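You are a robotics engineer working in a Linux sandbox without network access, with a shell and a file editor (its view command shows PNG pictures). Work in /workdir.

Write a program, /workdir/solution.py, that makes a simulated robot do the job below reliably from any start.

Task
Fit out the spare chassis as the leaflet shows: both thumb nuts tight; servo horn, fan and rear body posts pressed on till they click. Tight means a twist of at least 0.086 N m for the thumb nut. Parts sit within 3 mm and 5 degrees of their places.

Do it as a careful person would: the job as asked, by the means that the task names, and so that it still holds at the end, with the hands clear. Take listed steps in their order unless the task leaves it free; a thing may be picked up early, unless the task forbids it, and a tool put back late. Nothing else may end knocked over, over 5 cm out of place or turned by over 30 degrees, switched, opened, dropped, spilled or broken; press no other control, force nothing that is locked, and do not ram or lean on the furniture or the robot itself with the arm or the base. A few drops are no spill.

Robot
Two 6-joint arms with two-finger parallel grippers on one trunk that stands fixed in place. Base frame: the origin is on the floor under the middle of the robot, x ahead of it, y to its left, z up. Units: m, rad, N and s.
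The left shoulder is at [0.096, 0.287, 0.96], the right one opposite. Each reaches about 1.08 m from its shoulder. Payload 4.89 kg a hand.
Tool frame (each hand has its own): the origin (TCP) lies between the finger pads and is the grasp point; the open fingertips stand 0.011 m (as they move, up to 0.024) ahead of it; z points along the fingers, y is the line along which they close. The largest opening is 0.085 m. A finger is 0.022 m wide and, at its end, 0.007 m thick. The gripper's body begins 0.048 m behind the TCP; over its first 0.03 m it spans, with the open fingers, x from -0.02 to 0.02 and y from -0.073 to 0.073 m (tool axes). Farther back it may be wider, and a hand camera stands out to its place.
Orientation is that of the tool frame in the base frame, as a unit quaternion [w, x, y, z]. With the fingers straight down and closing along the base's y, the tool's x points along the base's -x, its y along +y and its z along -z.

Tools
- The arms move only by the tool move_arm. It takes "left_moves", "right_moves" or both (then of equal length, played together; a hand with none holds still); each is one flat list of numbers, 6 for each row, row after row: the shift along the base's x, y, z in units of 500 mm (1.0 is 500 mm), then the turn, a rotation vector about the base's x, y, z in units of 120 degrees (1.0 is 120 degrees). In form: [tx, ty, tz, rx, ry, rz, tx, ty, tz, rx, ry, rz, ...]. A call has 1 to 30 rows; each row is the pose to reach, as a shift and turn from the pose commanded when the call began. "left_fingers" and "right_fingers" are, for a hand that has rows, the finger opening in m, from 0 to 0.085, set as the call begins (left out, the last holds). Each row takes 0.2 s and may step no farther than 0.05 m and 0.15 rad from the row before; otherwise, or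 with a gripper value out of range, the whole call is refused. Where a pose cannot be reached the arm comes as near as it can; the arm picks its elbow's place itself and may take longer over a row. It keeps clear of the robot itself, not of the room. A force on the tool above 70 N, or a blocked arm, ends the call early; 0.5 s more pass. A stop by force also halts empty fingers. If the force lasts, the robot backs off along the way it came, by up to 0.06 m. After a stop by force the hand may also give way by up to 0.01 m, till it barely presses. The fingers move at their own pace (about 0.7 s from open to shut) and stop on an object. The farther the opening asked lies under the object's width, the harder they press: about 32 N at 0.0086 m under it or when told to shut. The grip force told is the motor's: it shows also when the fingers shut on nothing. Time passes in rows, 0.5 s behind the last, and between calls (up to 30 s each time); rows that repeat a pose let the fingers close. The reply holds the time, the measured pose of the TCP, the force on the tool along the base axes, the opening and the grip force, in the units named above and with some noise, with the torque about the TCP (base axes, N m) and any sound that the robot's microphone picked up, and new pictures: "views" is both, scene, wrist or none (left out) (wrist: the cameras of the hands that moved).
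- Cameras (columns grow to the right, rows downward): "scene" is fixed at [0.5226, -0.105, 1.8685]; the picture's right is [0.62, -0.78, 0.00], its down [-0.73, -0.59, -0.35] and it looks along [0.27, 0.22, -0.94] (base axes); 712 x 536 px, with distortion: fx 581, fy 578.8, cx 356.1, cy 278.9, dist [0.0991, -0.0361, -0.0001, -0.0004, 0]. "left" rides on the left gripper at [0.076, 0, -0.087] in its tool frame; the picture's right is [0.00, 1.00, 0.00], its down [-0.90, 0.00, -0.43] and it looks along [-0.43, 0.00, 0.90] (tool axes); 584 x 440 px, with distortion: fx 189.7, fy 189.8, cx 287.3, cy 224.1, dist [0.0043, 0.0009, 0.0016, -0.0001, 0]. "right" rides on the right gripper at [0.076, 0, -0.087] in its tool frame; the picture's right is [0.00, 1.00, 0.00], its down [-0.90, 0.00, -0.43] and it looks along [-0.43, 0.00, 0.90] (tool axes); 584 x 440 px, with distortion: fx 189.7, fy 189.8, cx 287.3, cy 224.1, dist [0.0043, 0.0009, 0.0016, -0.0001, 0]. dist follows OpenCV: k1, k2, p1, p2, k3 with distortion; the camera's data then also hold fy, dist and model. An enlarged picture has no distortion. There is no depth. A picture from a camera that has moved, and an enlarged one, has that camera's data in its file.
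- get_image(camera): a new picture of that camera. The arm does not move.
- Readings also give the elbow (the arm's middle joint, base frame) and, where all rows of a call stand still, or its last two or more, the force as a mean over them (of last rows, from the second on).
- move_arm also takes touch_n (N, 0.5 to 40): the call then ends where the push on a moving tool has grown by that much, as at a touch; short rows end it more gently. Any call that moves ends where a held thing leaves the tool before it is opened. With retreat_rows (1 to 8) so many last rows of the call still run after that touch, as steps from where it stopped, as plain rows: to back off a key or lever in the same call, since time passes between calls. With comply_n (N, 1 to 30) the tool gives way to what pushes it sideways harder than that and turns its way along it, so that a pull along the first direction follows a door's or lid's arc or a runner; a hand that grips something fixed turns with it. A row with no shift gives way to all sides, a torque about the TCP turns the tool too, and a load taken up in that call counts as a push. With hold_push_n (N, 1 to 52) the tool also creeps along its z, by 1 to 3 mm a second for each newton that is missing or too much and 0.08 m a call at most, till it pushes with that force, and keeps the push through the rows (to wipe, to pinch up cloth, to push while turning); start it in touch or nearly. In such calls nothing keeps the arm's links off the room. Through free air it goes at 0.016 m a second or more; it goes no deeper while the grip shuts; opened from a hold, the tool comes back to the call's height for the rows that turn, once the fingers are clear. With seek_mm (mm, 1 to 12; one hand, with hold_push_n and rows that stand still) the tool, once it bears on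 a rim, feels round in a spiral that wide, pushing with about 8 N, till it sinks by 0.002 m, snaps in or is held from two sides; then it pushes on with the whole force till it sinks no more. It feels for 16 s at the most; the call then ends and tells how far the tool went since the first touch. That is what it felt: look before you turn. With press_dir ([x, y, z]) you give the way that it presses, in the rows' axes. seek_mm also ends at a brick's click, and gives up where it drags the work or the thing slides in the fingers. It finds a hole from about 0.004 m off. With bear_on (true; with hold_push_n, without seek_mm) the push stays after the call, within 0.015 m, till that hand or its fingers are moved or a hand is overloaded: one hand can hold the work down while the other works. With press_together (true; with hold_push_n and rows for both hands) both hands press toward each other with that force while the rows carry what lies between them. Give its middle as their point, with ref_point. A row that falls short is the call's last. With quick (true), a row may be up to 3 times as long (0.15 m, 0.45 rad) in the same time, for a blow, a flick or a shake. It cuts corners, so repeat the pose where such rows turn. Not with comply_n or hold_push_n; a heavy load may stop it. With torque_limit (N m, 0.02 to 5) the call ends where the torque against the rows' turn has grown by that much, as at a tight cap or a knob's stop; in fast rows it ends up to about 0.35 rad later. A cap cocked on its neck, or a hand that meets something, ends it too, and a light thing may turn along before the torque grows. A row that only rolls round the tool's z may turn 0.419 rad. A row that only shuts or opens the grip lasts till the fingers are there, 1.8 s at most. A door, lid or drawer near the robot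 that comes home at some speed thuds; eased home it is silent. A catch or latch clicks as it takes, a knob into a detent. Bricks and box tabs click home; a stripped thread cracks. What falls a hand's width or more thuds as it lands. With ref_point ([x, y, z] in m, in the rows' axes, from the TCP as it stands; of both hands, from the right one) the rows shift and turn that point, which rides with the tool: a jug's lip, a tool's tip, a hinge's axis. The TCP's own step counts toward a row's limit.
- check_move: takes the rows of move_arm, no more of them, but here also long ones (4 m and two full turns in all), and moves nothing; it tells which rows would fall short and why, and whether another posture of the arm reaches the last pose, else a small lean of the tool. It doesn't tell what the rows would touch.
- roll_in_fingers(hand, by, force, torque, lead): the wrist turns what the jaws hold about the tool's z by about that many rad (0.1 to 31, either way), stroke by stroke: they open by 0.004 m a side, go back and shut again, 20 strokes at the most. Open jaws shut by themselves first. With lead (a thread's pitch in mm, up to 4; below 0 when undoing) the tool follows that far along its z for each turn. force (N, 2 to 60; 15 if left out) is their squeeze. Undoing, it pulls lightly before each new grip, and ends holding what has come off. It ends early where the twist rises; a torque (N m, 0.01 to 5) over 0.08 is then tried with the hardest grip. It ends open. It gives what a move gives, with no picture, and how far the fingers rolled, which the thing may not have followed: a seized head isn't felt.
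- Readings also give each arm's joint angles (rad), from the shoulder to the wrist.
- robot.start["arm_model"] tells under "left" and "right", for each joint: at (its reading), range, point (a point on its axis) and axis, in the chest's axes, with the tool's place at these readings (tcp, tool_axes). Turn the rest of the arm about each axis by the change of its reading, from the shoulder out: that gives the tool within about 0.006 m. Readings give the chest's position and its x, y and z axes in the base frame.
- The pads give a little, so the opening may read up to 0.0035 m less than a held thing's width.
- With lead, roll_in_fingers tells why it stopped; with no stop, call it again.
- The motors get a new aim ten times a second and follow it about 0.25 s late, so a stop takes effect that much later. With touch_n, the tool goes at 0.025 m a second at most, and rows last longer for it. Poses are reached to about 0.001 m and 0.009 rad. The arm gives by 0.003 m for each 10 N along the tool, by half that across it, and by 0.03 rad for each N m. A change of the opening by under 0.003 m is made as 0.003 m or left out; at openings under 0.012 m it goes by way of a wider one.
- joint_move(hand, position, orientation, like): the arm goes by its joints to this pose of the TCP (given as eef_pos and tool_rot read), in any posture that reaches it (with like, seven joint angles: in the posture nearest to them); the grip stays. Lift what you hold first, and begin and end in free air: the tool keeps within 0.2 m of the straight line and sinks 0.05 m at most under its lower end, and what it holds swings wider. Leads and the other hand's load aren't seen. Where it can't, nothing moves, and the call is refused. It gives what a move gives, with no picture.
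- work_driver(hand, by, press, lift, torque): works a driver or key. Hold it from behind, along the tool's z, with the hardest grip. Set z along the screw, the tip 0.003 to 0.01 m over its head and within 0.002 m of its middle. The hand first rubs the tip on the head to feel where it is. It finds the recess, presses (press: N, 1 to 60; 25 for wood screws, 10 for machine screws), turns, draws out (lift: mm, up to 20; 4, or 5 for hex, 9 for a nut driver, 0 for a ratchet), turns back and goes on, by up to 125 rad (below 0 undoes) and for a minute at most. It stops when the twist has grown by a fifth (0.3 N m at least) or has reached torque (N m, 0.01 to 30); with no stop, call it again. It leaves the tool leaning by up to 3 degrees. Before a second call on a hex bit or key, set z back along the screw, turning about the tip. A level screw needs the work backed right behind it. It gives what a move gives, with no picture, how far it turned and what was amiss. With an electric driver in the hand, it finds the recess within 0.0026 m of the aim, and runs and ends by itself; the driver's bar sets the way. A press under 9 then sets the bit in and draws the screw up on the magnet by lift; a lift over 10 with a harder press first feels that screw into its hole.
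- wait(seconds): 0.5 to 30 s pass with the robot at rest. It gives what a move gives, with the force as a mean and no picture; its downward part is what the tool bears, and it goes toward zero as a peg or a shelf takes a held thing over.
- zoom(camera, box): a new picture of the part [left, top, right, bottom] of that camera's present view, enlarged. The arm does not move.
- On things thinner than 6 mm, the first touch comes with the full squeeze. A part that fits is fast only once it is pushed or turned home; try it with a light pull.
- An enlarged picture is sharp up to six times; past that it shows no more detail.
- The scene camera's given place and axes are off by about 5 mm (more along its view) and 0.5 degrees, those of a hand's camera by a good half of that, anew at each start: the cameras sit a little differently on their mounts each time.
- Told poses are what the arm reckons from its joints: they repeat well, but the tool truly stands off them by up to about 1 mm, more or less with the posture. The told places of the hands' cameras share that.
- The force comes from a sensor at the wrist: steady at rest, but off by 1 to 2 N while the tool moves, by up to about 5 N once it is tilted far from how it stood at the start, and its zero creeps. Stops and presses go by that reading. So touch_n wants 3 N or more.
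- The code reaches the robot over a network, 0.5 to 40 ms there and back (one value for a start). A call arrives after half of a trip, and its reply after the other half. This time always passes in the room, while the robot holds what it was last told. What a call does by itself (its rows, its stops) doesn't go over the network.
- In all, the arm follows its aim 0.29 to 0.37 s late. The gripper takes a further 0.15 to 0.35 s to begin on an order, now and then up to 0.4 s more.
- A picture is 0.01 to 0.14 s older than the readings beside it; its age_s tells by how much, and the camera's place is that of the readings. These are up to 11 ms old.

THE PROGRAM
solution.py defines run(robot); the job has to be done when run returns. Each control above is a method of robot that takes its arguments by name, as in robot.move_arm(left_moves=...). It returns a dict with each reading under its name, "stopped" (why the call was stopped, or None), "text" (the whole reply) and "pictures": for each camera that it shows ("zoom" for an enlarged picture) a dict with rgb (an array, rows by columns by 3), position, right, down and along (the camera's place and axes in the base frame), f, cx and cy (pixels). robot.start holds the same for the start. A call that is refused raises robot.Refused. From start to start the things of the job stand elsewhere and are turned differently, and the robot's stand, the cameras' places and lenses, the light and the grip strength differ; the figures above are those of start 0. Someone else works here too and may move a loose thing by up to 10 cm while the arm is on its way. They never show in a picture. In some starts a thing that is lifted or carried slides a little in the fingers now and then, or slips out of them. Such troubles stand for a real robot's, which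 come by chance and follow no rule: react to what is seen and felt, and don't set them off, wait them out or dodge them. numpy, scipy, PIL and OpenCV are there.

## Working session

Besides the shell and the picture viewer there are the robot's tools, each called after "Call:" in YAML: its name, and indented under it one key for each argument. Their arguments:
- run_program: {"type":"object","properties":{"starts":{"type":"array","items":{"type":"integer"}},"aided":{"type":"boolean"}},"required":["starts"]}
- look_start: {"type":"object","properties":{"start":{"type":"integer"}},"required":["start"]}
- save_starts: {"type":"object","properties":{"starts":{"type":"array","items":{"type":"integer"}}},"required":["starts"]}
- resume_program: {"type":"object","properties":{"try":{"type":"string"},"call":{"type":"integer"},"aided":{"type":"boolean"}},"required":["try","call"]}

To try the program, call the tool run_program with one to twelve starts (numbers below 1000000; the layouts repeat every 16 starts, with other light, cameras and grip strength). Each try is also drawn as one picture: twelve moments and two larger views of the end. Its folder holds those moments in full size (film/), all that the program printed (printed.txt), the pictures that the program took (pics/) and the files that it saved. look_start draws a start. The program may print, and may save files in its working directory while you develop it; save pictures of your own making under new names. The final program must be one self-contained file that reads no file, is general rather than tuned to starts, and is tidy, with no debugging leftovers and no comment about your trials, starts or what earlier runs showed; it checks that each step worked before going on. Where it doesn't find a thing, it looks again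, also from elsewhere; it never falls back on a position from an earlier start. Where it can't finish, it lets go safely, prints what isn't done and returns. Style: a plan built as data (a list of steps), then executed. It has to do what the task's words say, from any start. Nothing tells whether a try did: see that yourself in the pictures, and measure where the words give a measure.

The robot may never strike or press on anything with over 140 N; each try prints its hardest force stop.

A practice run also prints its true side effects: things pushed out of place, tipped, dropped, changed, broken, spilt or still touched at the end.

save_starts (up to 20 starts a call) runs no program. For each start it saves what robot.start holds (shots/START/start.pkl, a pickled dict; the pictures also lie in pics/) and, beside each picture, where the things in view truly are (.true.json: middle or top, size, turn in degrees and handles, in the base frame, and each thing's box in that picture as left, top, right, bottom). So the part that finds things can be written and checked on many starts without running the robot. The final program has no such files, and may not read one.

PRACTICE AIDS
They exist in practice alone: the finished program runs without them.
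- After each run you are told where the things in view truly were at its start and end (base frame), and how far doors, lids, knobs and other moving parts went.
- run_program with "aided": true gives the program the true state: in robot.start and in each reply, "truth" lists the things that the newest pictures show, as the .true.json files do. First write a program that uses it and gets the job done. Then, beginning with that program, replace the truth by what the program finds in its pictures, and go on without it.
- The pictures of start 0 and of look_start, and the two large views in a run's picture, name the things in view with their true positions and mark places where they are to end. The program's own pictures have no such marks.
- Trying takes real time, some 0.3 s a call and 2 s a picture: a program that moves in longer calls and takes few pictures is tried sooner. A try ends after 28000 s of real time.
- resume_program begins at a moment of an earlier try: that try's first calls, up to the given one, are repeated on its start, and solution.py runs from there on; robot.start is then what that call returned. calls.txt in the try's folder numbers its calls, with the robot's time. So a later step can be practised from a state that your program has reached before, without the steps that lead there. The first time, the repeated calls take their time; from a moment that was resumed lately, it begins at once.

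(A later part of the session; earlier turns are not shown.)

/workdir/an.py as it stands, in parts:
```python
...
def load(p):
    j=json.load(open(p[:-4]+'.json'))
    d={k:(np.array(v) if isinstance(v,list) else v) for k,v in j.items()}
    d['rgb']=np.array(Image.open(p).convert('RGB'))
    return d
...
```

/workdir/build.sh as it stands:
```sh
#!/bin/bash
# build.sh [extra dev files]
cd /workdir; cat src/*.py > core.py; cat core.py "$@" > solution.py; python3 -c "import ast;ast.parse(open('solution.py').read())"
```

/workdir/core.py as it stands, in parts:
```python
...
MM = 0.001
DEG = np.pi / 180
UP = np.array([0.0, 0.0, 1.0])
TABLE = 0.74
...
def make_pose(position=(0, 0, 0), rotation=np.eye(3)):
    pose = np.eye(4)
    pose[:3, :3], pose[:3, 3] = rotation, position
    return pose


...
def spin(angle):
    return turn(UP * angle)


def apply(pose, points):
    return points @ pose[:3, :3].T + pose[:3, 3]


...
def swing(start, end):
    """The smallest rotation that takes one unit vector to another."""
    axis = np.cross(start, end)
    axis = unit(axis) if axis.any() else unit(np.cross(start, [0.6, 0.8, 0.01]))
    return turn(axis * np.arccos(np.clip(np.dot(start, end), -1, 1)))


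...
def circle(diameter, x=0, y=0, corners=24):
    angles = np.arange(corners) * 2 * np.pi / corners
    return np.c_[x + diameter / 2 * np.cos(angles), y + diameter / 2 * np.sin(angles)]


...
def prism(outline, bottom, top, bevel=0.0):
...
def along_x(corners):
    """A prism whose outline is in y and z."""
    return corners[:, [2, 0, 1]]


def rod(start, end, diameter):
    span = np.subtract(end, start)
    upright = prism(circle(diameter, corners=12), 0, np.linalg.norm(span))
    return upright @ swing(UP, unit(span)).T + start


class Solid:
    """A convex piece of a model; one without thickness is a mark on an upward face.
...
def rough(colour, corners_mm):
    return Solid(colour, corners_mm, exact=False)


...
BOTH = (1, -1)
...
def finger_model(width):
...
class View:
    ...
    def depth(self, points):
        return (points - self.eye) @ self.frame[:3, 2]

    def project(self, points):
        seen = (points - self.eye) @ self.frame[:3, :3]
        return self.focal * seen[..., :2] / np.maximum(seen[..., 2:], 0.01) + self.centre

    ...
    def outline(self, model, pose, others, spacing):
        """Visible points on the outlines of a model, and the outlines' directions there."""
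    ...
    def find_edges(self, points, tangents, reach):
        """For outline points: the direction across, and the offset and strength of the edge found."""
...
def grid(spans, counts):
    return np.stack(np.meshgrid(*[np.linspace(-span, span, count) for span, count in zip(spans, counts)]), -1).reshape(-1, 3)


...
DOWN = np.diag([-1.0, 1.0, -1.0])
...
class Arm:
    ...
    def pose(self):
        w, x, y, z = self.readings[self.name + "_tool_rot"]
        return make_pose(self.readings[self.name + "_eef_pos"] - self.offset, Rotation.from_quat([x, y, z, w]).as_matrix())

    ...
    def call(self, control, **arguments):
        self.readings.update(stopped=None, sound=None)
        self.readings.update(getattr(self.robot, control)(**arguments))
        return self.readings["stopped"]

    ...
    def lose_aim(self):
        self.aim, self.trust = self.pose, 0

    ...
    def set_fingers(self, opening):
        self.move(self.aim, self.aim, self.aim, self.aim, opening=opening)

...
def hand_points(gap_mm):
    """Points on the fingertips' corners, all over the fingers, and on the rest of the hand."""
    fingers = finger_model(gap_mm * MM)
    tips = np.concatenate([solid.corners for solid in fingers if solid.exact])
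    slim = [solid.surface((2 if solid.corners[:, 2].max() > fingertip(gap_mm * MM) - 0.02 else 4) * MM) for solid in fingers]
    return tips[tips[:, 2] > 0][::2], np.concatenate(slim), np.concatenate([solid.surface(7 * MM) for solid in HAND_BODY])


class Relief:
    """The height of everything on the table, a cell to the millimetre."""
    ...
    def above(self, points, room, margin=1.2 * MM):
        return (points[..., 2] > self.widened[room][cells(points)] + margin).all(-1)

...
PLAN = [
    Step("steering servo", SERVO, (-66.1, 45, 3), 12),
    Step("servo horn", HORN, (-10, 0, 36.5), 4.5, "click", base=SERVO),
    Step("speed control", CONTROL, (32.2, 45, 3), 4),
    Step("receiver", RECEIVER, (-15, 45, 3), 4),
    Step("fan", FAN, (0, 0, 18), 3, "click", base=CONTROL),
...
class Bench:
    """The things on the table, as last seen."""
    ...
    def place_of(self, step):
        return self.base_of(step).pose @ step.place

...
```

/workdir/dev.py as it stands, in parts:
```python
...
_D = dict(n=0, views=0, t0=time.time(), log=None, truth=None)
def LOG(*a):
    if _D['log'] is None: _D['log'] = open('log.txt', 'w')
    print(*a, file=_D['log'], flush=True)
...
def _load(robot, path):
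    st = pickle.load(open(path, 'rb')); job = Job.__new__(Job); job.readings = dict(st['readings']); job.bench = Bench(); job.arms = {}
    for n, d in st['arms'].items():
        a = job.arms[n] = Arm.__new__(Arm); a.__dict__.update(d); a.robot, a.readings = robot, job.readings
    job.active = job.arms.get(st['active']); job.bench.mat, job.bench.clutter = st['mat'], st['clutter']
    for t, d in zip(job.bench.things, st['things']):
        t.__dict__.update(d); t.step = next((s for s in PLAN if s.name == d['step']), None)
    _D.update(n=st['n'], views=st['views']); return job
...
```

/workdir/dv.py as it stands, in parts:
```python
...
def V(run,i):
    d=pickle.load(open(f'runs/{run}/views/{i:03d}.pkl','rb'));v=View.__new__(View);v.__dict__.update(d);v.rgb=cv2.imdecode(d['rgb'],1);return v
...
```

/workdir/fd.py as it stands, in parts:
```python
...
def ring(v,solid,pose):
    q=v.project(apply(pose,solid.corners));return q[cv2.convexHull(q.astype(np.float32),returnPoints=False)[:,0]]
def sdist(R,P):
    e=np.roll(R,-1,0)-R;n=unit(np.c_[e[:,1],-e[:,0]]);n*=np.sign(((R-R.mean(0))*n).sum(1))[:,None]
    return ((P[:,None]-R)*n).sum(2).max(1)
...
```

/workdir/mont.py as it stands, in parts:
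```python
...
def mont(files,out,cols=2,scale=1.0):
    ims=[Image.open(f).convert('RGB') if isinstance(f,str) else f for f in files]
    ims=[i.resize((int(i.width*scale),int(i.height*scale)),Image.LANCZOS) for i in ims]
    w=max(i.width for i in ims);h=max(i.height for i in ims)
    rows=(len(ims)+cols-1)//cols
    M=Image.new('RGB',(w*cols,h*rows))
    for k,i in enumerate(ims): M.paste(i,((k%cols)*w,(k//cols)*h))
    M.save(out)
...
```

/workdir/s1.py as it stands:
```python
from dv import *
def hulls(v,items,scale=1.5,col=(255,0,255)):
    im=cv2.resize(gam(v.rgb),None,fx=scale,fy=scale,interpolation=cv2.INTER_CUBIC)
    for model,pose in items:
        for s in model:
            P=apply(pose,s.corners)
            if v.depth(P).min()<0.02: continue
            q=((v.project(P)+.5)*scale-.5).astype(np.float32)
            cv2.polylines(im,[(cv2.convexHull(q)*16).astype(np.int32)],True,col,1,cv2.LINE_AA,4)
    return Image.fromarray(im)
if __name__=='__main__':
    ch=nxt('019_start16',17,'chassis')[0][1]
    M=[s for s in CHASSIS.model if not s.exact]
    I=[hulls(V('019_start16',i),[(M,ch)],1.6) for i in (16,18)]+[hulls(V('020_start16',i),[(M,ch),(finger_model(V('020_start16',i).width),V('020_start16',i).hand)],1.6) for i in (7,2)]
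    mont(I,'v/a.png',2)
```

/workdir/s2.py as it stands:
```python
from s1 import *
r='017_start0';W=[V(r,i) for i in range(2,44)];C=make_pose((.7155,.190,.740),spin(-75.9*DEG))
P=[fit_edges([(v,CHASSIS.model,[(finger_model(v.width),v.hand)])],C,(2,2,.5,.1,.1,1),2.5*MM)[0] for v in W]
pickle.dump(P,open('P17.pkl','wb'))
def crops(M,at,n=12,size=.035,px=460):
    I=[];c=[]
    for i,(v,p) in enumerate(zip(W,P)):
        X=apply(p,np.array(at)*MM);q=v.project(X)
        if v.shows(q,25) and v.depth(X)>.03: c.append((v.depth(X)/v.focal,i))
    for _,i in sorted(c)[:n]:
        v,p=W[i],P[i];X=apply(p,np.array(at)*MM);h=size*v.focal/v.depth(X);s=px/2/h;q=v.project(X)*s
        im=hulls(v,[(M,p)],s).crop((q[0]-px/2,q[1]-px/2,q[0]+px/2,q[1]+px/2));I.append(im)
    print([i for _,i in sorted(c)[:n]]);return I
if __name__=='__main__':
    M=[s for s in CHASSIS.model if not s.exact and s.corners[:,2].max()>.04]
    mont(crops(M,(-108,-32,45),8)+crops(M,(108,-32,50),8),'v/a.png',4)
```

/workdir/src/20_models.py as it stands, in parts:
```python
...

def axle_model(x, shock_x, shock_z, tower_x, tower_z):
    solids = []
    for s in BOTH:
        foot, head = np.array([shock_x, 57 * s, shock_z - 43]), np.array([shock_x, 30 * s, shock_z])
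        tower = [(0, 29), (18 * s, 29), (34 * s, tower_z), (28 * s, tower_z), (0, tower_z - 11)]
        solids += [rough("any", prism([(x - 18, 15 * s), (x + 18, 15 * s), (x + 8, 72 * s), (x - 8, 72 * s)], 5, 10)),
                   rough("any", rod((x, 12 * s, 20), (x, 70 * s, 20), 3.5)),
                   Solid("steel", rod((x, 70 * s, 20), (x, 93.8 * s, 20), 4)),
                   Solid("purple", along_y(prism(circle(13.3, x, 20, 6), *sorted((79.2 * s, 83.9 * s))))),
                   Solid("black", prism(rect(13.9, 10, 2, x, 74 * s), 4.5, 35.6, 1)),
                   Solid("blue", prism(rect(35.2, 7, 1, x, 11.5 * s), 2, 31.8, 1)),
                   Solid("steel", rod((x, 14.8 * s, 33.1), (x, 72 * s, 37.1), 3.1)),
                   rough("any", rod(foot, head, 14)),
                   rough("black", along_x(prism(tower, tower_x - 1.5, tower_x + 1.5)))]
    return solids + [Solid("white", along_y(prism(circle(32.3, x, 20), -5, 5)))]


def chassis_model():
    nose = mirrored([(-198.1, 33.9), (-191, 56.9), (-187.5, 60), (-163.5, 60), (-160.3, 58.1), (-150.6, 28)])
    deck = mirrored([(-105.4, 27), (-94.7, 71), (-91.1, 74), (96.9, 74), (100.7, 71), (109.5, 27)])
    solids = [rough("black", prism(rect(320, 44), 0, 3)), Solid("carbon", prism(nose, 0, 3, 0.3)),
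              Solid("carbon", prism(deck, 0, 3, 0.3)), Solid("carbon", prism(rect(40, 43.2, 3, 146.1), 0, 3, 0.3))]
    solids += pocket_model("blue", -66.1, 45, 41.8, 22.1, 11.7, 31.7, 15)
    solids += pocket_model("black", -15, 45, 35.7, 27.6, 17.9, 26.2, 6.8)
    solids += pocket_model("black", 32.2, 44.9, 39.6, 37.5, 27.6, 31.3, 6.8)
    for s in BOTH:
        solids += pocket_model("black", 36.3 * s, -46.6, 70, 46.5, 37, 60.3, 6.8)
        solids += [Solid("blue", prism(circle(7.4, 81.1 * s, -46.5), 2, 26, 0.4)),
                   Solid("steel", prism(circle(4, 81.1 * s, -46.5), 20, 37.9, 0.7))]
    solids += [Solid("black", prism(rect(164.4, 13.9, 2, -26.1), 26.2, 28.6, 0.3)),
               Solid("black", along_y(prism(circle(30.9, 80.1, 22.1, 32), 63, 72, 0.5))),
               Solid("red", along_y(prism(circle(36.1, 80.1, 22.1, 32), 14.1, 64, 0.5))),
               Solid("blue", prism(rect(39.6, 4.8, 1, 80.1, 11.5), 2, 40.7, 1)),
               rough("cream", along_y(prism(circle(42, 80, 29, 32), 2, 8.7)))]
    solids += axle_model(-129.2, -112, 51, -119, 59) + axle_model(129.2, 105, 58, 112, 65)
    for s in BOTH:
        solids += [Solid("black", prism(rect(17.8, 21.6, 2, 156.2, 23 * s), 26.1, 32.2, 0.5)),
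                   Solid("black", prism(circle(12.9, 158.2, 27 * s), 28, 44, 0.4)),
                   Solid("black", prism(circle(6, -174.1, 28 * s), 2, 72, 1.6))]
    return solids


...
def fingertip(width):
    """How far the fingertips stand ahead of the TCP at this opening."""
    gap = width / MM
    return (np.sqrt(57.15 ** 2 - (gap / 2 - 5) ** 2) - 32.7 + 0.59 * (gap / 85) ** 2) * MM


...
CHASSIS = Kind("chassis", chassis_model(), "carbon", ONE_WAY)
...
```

View /workdir/v/a.png

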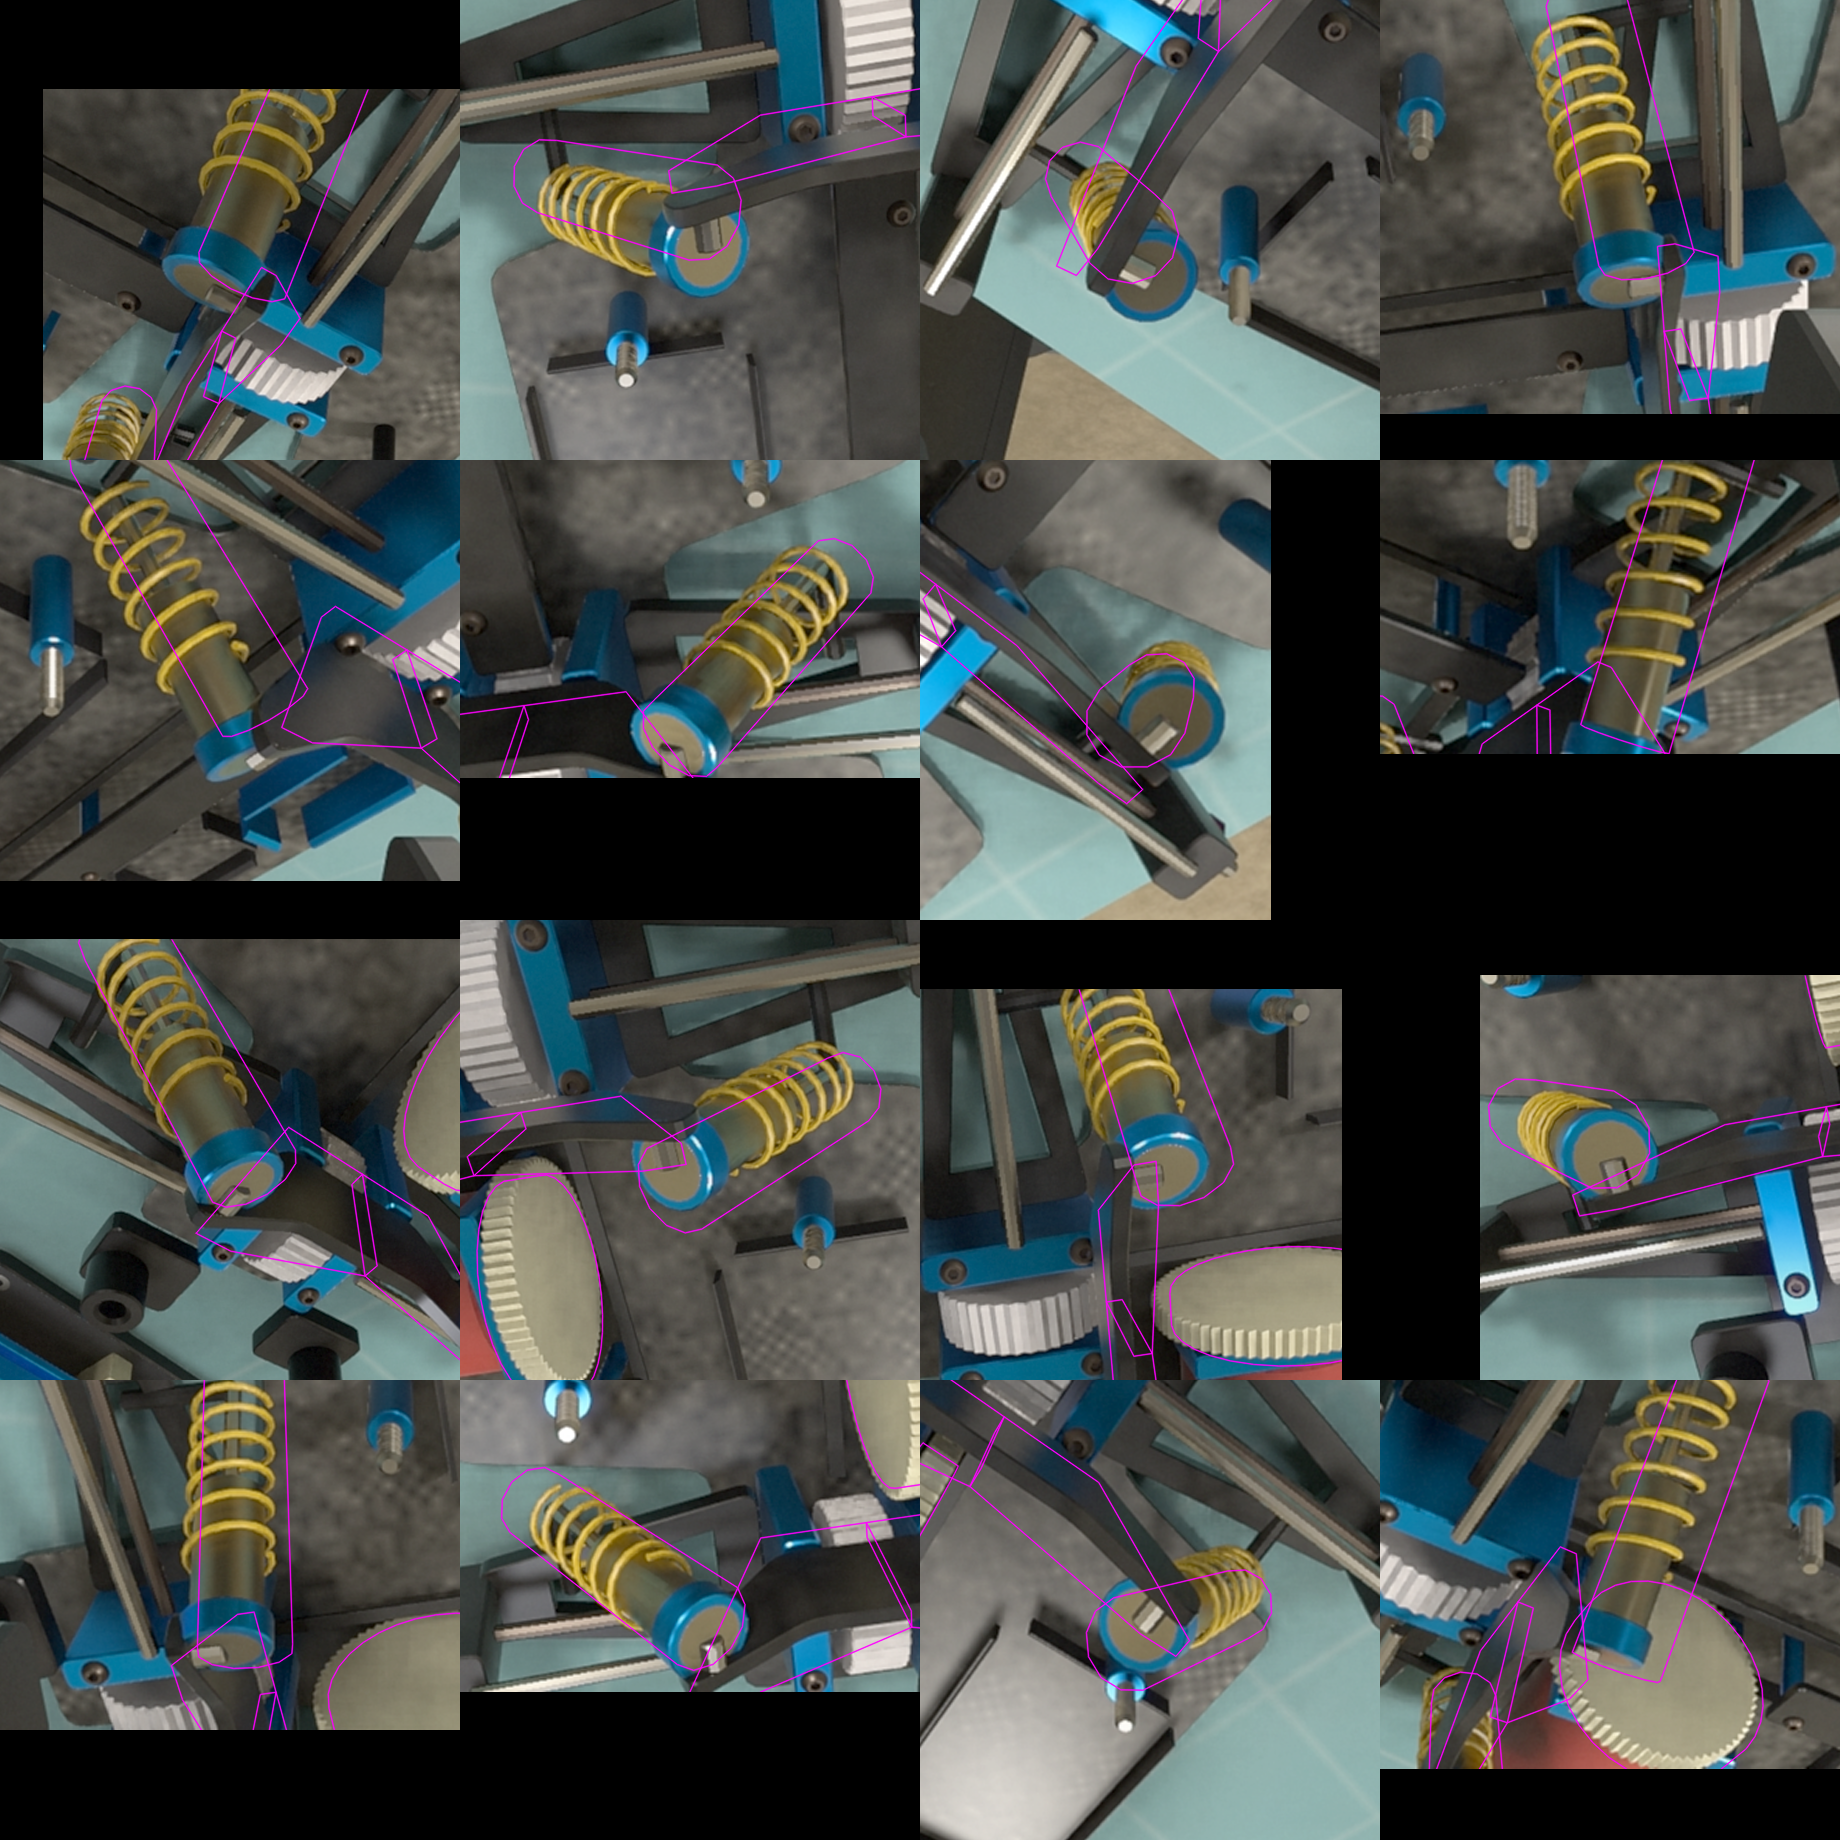

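```bash
cd /workdir && cat > s3.py <<'E'
from s1 import *
from fd import ring,sdist
from scipy.optimize import least_squares
r='017_start0';W=[V(r,i) for i in range(2,44)];P=pickle.load(open('P17.pkl','rb'))
def make(x,y,z,a,d,l,tx,tt,ty,tz,tw,t0,t1,tm,tmy):
    S=[]
    for s in BOTH:
        top=np.array([x,y*s,z]);ax=np.array([0,np.sin(a*DEG)*s,-np.cos(a*DEG)])
        S.append(Solid('blue',prism(circle(d),0,l,.4)@swing(UP,ax).T+top))
        S.append(Solid('black',along_x(prism([(0,t0),(t1*s,t0),(ty*s,tz-2),(ty*s,tz),((ty-tw)*s,tz),(tmy*s,tm),(0,tm)][:5]+[(0,tm-4)],tx-tt/2,tx+tt/2)),exact=False))
    return S
def fit(th,keys):
    th=dict(th)
    for reach in (3,2,1.5,1,.7,.6):
        M=make(**th);obs=[];ex=[i for i,S in enumerate(M) if S.exact]
        for v,p in zip(W,P):
            pts,tg=v.outline(M,p,[(finger_model(v.width),v.hand)],.0006)
            if len(pts)<10: continue
            X=apply(p,pts);n,o,s=v.find_edges(X,tg@p[:3,:3].T,reach*MM);q0=v.project(X);q=v.project(X+n*o[:,None])
            own=np.array(ex)[np.argmin([abs(sdist(ring(v,M[i],p),q0)) for i in ex],0)]
            for i in ex:
                m=(own==i)&(s>.1)
                if m.any(): obs.append((v,p,i,q[m],np.clip(s[m]/.3,0,1)*v.depth(X[m])/v.focal/MM))
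        def res(x):
            M=make(**{**th,**dict(zip(keys,x))});return np.concatenate([sdist(ring(v,M[i],p),q)*w for v,p,i,q,w in obs])
        x=least_squares(res,[th[k] for k in keys],loss='cauchy',f_scale=.25*reach,max_nfev=8).x;th.update(zip(keys,x))
    print({k:round(float(th[k]),2) for k in keys},np.median(abs(res(x))));return th
b=dict(y=29,a=32,d=13.5,l=4,tt=3,ty=32,tw=5,t0=29,t1=18,tmy=12)
f=fit(dict(b,x=-108.3,z=54,tx=-116,tz=60,tm=50),list('xyzadl'));g=fit(dict(b,x=108.3,z=58,tx=116,tz=64,tm=54),list('xyzadl'))
pickle.dump((f,g),open('shock.pkl','wb'))
E
OMP_NUM_THREADS=1 python3 s3.py
```

```text
{'x': -107.33, 'y': 29.69, 'z': 57.19, 'a': 32.22, 'd': 12.12, 'l': 5.88} 0.18451993670304656
{'x': 107.84, 'y': 29.09, 'z': 56.98, 'a': 30.72, 'd': 12.48, 'l': 1.14} 0.16449091029063528
```

```bash
cd /workdir && cat > s4.py <<'E'
import s2,sys
from s2 import *
def axle(e):
    S=[]
    for s in BOTH:
        S+=[rough('any',rod((107.6*e,55.5*s,15.5),(107.6*e,29.7*s,56.7),13.6)),rough('any',along_x(prism([(0,27),(17*s,27),(34*s,59),(32*s,62),(28*s,62),(0,48)],114*e-1.5,114*e+1.5)))]
    return S
M=axle(1)+axle(-1)
mont(crops(M,(-108,-32,45),8)+crops(M,(108,-32,50),8),'v/a.png',4)
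E
python3 s4.py
```

```text
[30, 3, 21, 9, 27, 15, 36, 33]
[29, 16, 11, 5, 10, 4, 40, 34]
```

View /workdir/v/a.png

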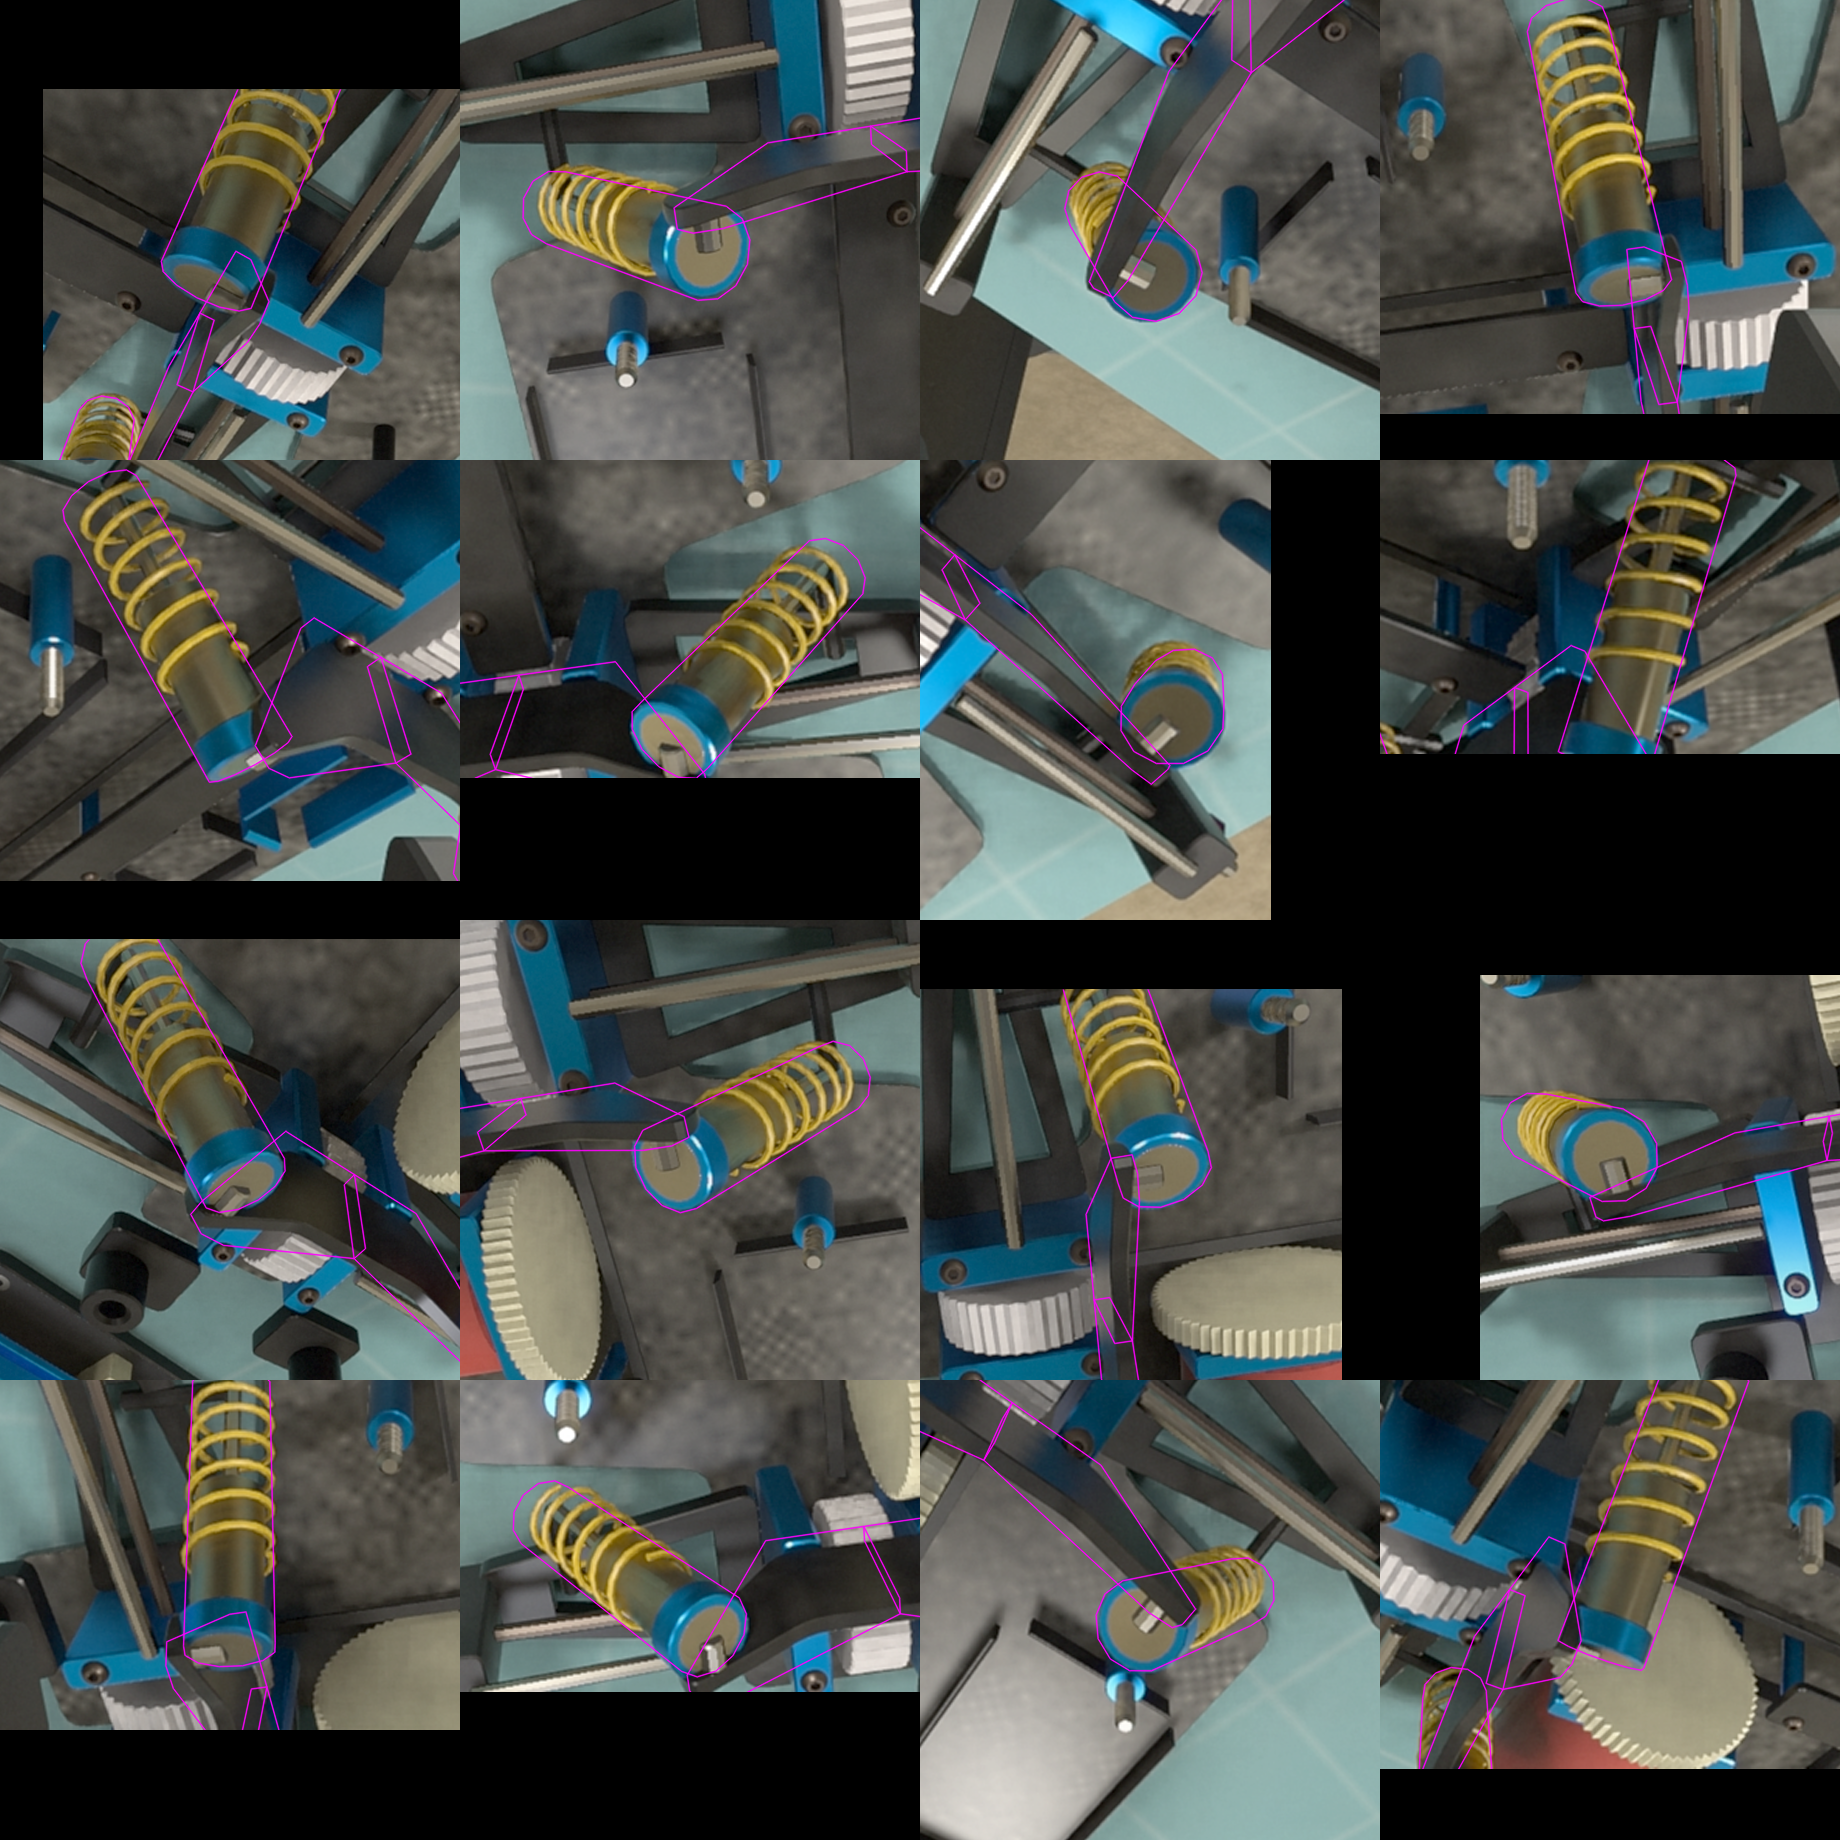

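```bash
cd /workdir && python3 - <<'E'
import re
p='src/20_models.py';s=open(p).read()
s=s.replace('''def axle_model(x, shock_x, shock_z, tower_x, tower_z):
    solids = []
    for s in BOTH:
        foot, head = np.array([shock_x, 57 * s, shock_z - 43]), np.array([shock_x, 30 * s, shock_z])
        tower = [(0, 29), (18 * s, 29), (34 * s, tower_z), (28 * s, tower_z), (0, tower_z - 11)]
''','''def axle_model(end):
    x, solids = 129.2 * end, []
    for s in BOTH:
        tower = [(0, 28), (17 * s, 28), (35 * s, 59), (33 * s, 63), (28 * s, 63), (0, 48)]
''')
s=s.replace('''rough("any", rod(foot, head, 14)),
                   rough("black", along_x(prism(tower, tower_x - 1.5, tower_x + 1.5)))]''','''rough("any", rod((107.8 * end, 55.5 * s, 15.5), (107.8 * end, 29.7 * s, 56.7), 14)),
                   rough("black", along_x(prism(tower, 114.3 * end - 1.6, 114.3 * end + 1.6)))]''')
s=s.replace('axle_model(-129.2, -112, 51, -119, 59) + axle_model(129.2, 105, 58, 112, 65)','axle_model(-1) + axle_model(1)')
s=s.replace('circle(42, 80, 29, 32), 2, 8.7','circle(47, 82, 29, 32), 2, 8.7')
open(p,'w').write(s)
E
./build.sh; cat > s5.py <<'E'
from s2 import *
M=[s for s in CHASSIS.model if s.colour in('cream','red')]
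I=[]
for i in (29,16,11,5,4,34,40,10):
    v,p=W[i],P[i];I.append(hulls(v,[(M,p)],.8))
mont(I,'v/a.png',4)
b=Bench();b.chassis.pose=make_pose((.72,.2,TABLE),spin(.3))
known=[(CHASSIS.model,b.chassis.pose)]+[(s.kind.model,b.place_of(s)) for s in PLAN[5:8]]
R=Relief(known,b.clutter)
for st in PLAN[8:10]:
  for tip in (3,5):
    for w in (16,20,24):
      out=''
      for a in range(0,180,5):
        h=b.place_of(st)@make_pose(UP*(tip*MM+fingertip(.016)),spin(a*DEG)@DOWN)
        f=apply(h,hand_points(w)[1]);out+=str(max([0]+[r for r in (1,2,3,5) if R.above(f,r)]))
      print(st.name,tip,w,out)
E
python3 s5.py
```

```text
front thumb nut 3 16 555332100000000000000001112235555555
front thumb nut 3 20 555332000000000000000000000135555555
front thumb nut 3 24 555321000000000000000000001235555555
front thumb nut 5 16 555332100000000000000001122335555555
front thumb nut 5 20 555332000000000000000000011235555555
front thumb nut 5 24 555321000000000000000000001335555555
rear thumb nut 3 16 555555553311110000000000000000123355
rear thumb nut 3 20 555555553210000000000000000000023355
rear thumb nut 3 24 555555553210000000000000000000012355
rear thumb nut 5 16 555555553312110000000000000000123355
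rear thumb nut 5 20 555555553310000000000000000000023355
rear thumb nut 5 24 555555553210000000000000000000012355
```

View /workdir/v/a.png

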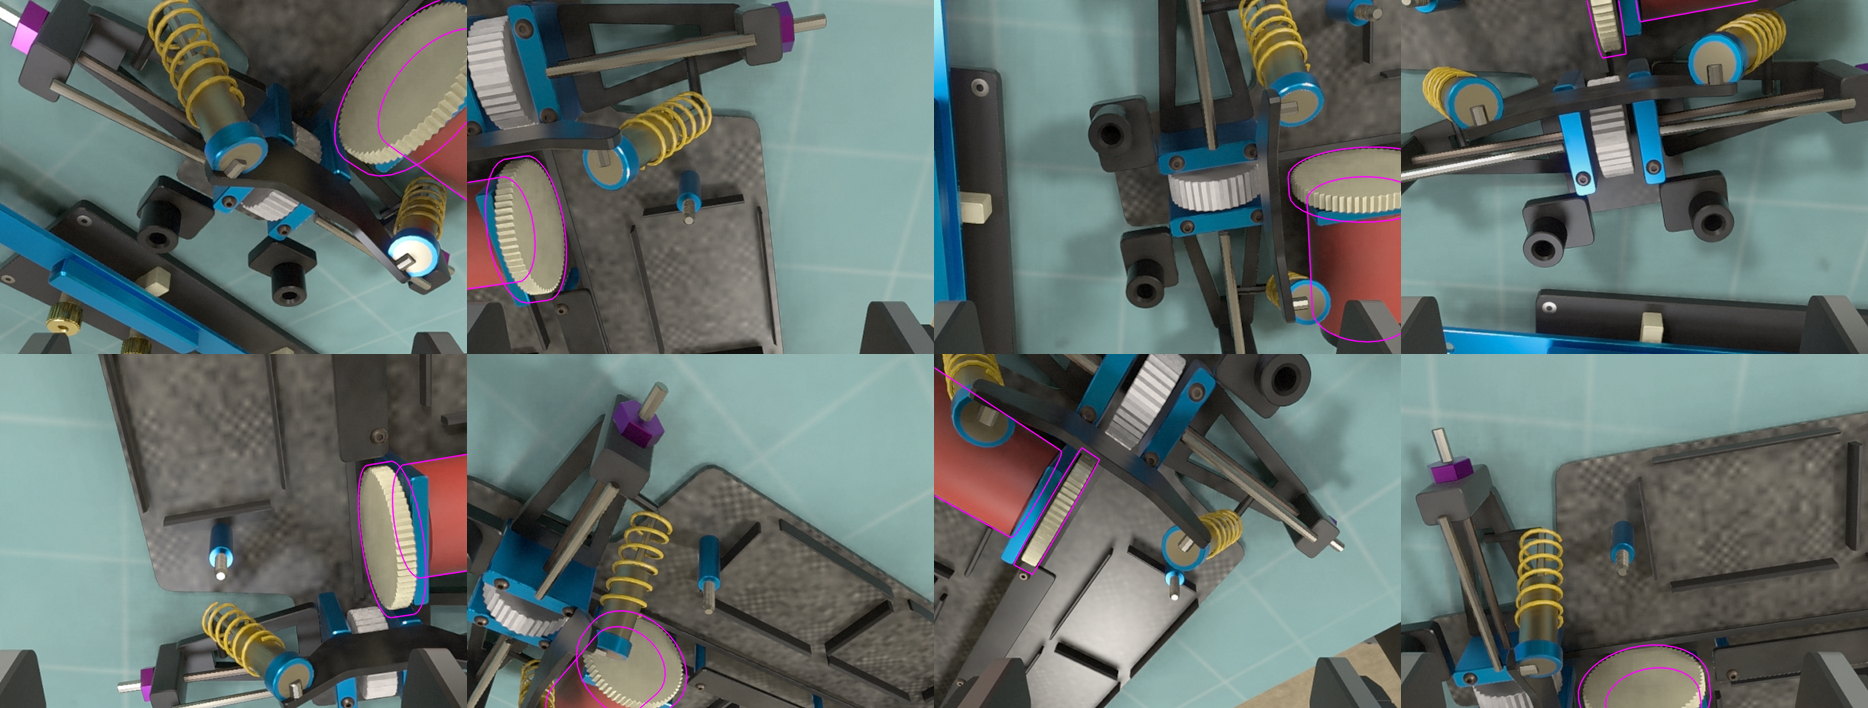

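```bash
cd /workdir
cat > o.py <<'E'
def run(robot):
    job = _D['job'] = _load(robot, '/workdir/runs/019_start16/states/8.pkl'); job.readings.update(robot.start)
    arm = job.arms['left']; arm.lose_aim(); _D['views'] = 0
    stud = np.array([0.6508, 0.2552, 0.775])
    def look():
        arm.look(grid((0.02,0.02,0.01),(2,2,2)) + stud)
        LOG('truth', [(t['centre'], t['yaw'], t['tilt'], t['foot_top_z']) for t in job.readings.get('truth') or [] if ('nut' in t['name'] or 'chassis' in t['name']) and t['centre'][1] > 0])
    def roll(angle, step=0.4, hold=0, shift=(0,0,0), **o):
        n = int(abs(angle) / step) + 1
        z = arm.pose[:3, 2]
        rows = np.array([np.zeros(6)] * hold + [np.r_[np.array(shift) * (i + 1) / n / 0.5, z * angle * (i + 1) / n / (120 * DEG)] for i in range(n)])
        s = arm.call('move_arm', left_moves=rows.ravel().tolist(), **o); arm.lose_aim()
        LOG('   joint %.3f' % job.readings['left_joint angles'][-1], np.round(job.readings['left_moment'], 3))
        return s
    J = lambda: job.readings['left_joint angles'][-1]
    try:
        roll(1.2); high = 0
        for k in range(50):
            F = arm.force
            roll(J() + 1.05, hold=3, left_fingers=0.022)
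            F = (F - arm.force) * [1, 1, 0]
            if k % 5 == 0: look()
            roll(0.0, hold=3, shift=F * 0.5 * 0.15 * MM, left_fingers=0.012) if abs(F).max() > 2 else None
            s = roll(1.2, hold=3, shift=(0, 0, -1.2 * 0.7 / 6.283 * MM), torque_limit=0.08, step=0.25, left_fingers=0.012)
            if job.readings['left_moment'][2] > 0.055: break
        for k in range(3):
            arm.call('wait', seconds=0.5); LOG(np.round(job.readings['left_moment'], 3))
        arm.set_fingers(0.022); roll(J() + 1.05); look(); arm.set_fingers(0.012)
        for k in range(14):
            roll(0.06)
        arm.set_fingers(0.022); look()
    except Exception:
        LOG(traceback.format_exc())
E
./build.sh dev.py o.py
```

```text
(no output)
```

Call:
resume_program:
  try: "019_start16"
  call: 70
  aided: true

```text
start 16: the program ran to its end; ended at 428 s after 157 calls; force stops 0; side effects: none; picture: runs/022_start16/film.png
truly, at the start (base frame, m): spare chassis middle [0.712, 0.206, 0.776], turned -76.0 degrees; saddle pack middle [0.904, -0.254, 0.751], turned 92.0 degrees; saddle pack middle [0.834, -0.181, 0.751], turned 89.0 degrees; battery strap middle [0.767, -0.035, 0.762], turned -1.0 degrees; steering servo middle [0.819, 0.563, 0.76], turned -142.0 degrees; radio receiver middle [0.899, 0.199, 0.748], turned -107.0 degrees; speed control middle [0.984, 0.419, 0.75], turned 82.0 degrees; foam bumper middle [1.033, 0.528, 0.751], turned -138.0 degrees; bumper plate middle [0.711, 0.556, 0.746], turned -98.0 degrees; thumb nut middle [0.754, -0.07, 0.76], turned -90.0 degrees; body post middle [0.842, -0.07, 0.779], turned -90.0 degrees; thumb nut middle [0.798, -0.07, 0.76], turned -90.0 degrees; body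 post middle [0.886, -0.07, 0.779], turned -90.0 degrees; servo horn middle [0.745, 0.46, 0.761], turned -90.0 degrees; cooling fan middle [0.896, -0.137, 0.746], turned 62.0 degrees
truly, at the end (base frame, m): spare chassis middle [0.711, 0.205, 0.776], turned -75.0 degrees; saddle pack middle [0.904, -0.254, 0.751], turned 92.0 degrees; saddle pack middle [0.834, -0.181, 0.751], turned 89.0 degrees; battery strap middle [0.67, 0.178, 0.771], turned -76.0 degrees; steering servo middle [0.819, 0.563, 0.76], turned -142.0 degrees; radio receiver middle [0.899, 0.199, 0.748], turned -107.0 degrees; speed control middle [0.984, 0.419, 0.75], turned 82.0 degrees; foam bumper middle [1.033, 0.528, 0.751], turned -138.0 degrees; bumper plate middle [0.711, 0.556, 0.746], turned -98.0 degrees; thumb nut middle [0.754, -0.07, 0.76], turned -90.0 degrees; body post middle [0.842, -0.07, 0.779], turned -90.0 degrees; thumb nut middle [0.649, 0.257, 0.774], turned -10.0 degrees; body post middle [0.886, -0.07, 0.779], turned -90.0 degrees; servo horn middle [0.745, 0.46, 0.761], turned -90.0 degrees; cooling fan middle [0.896, -0.137, 0.746], turned 62.0 degrees
```

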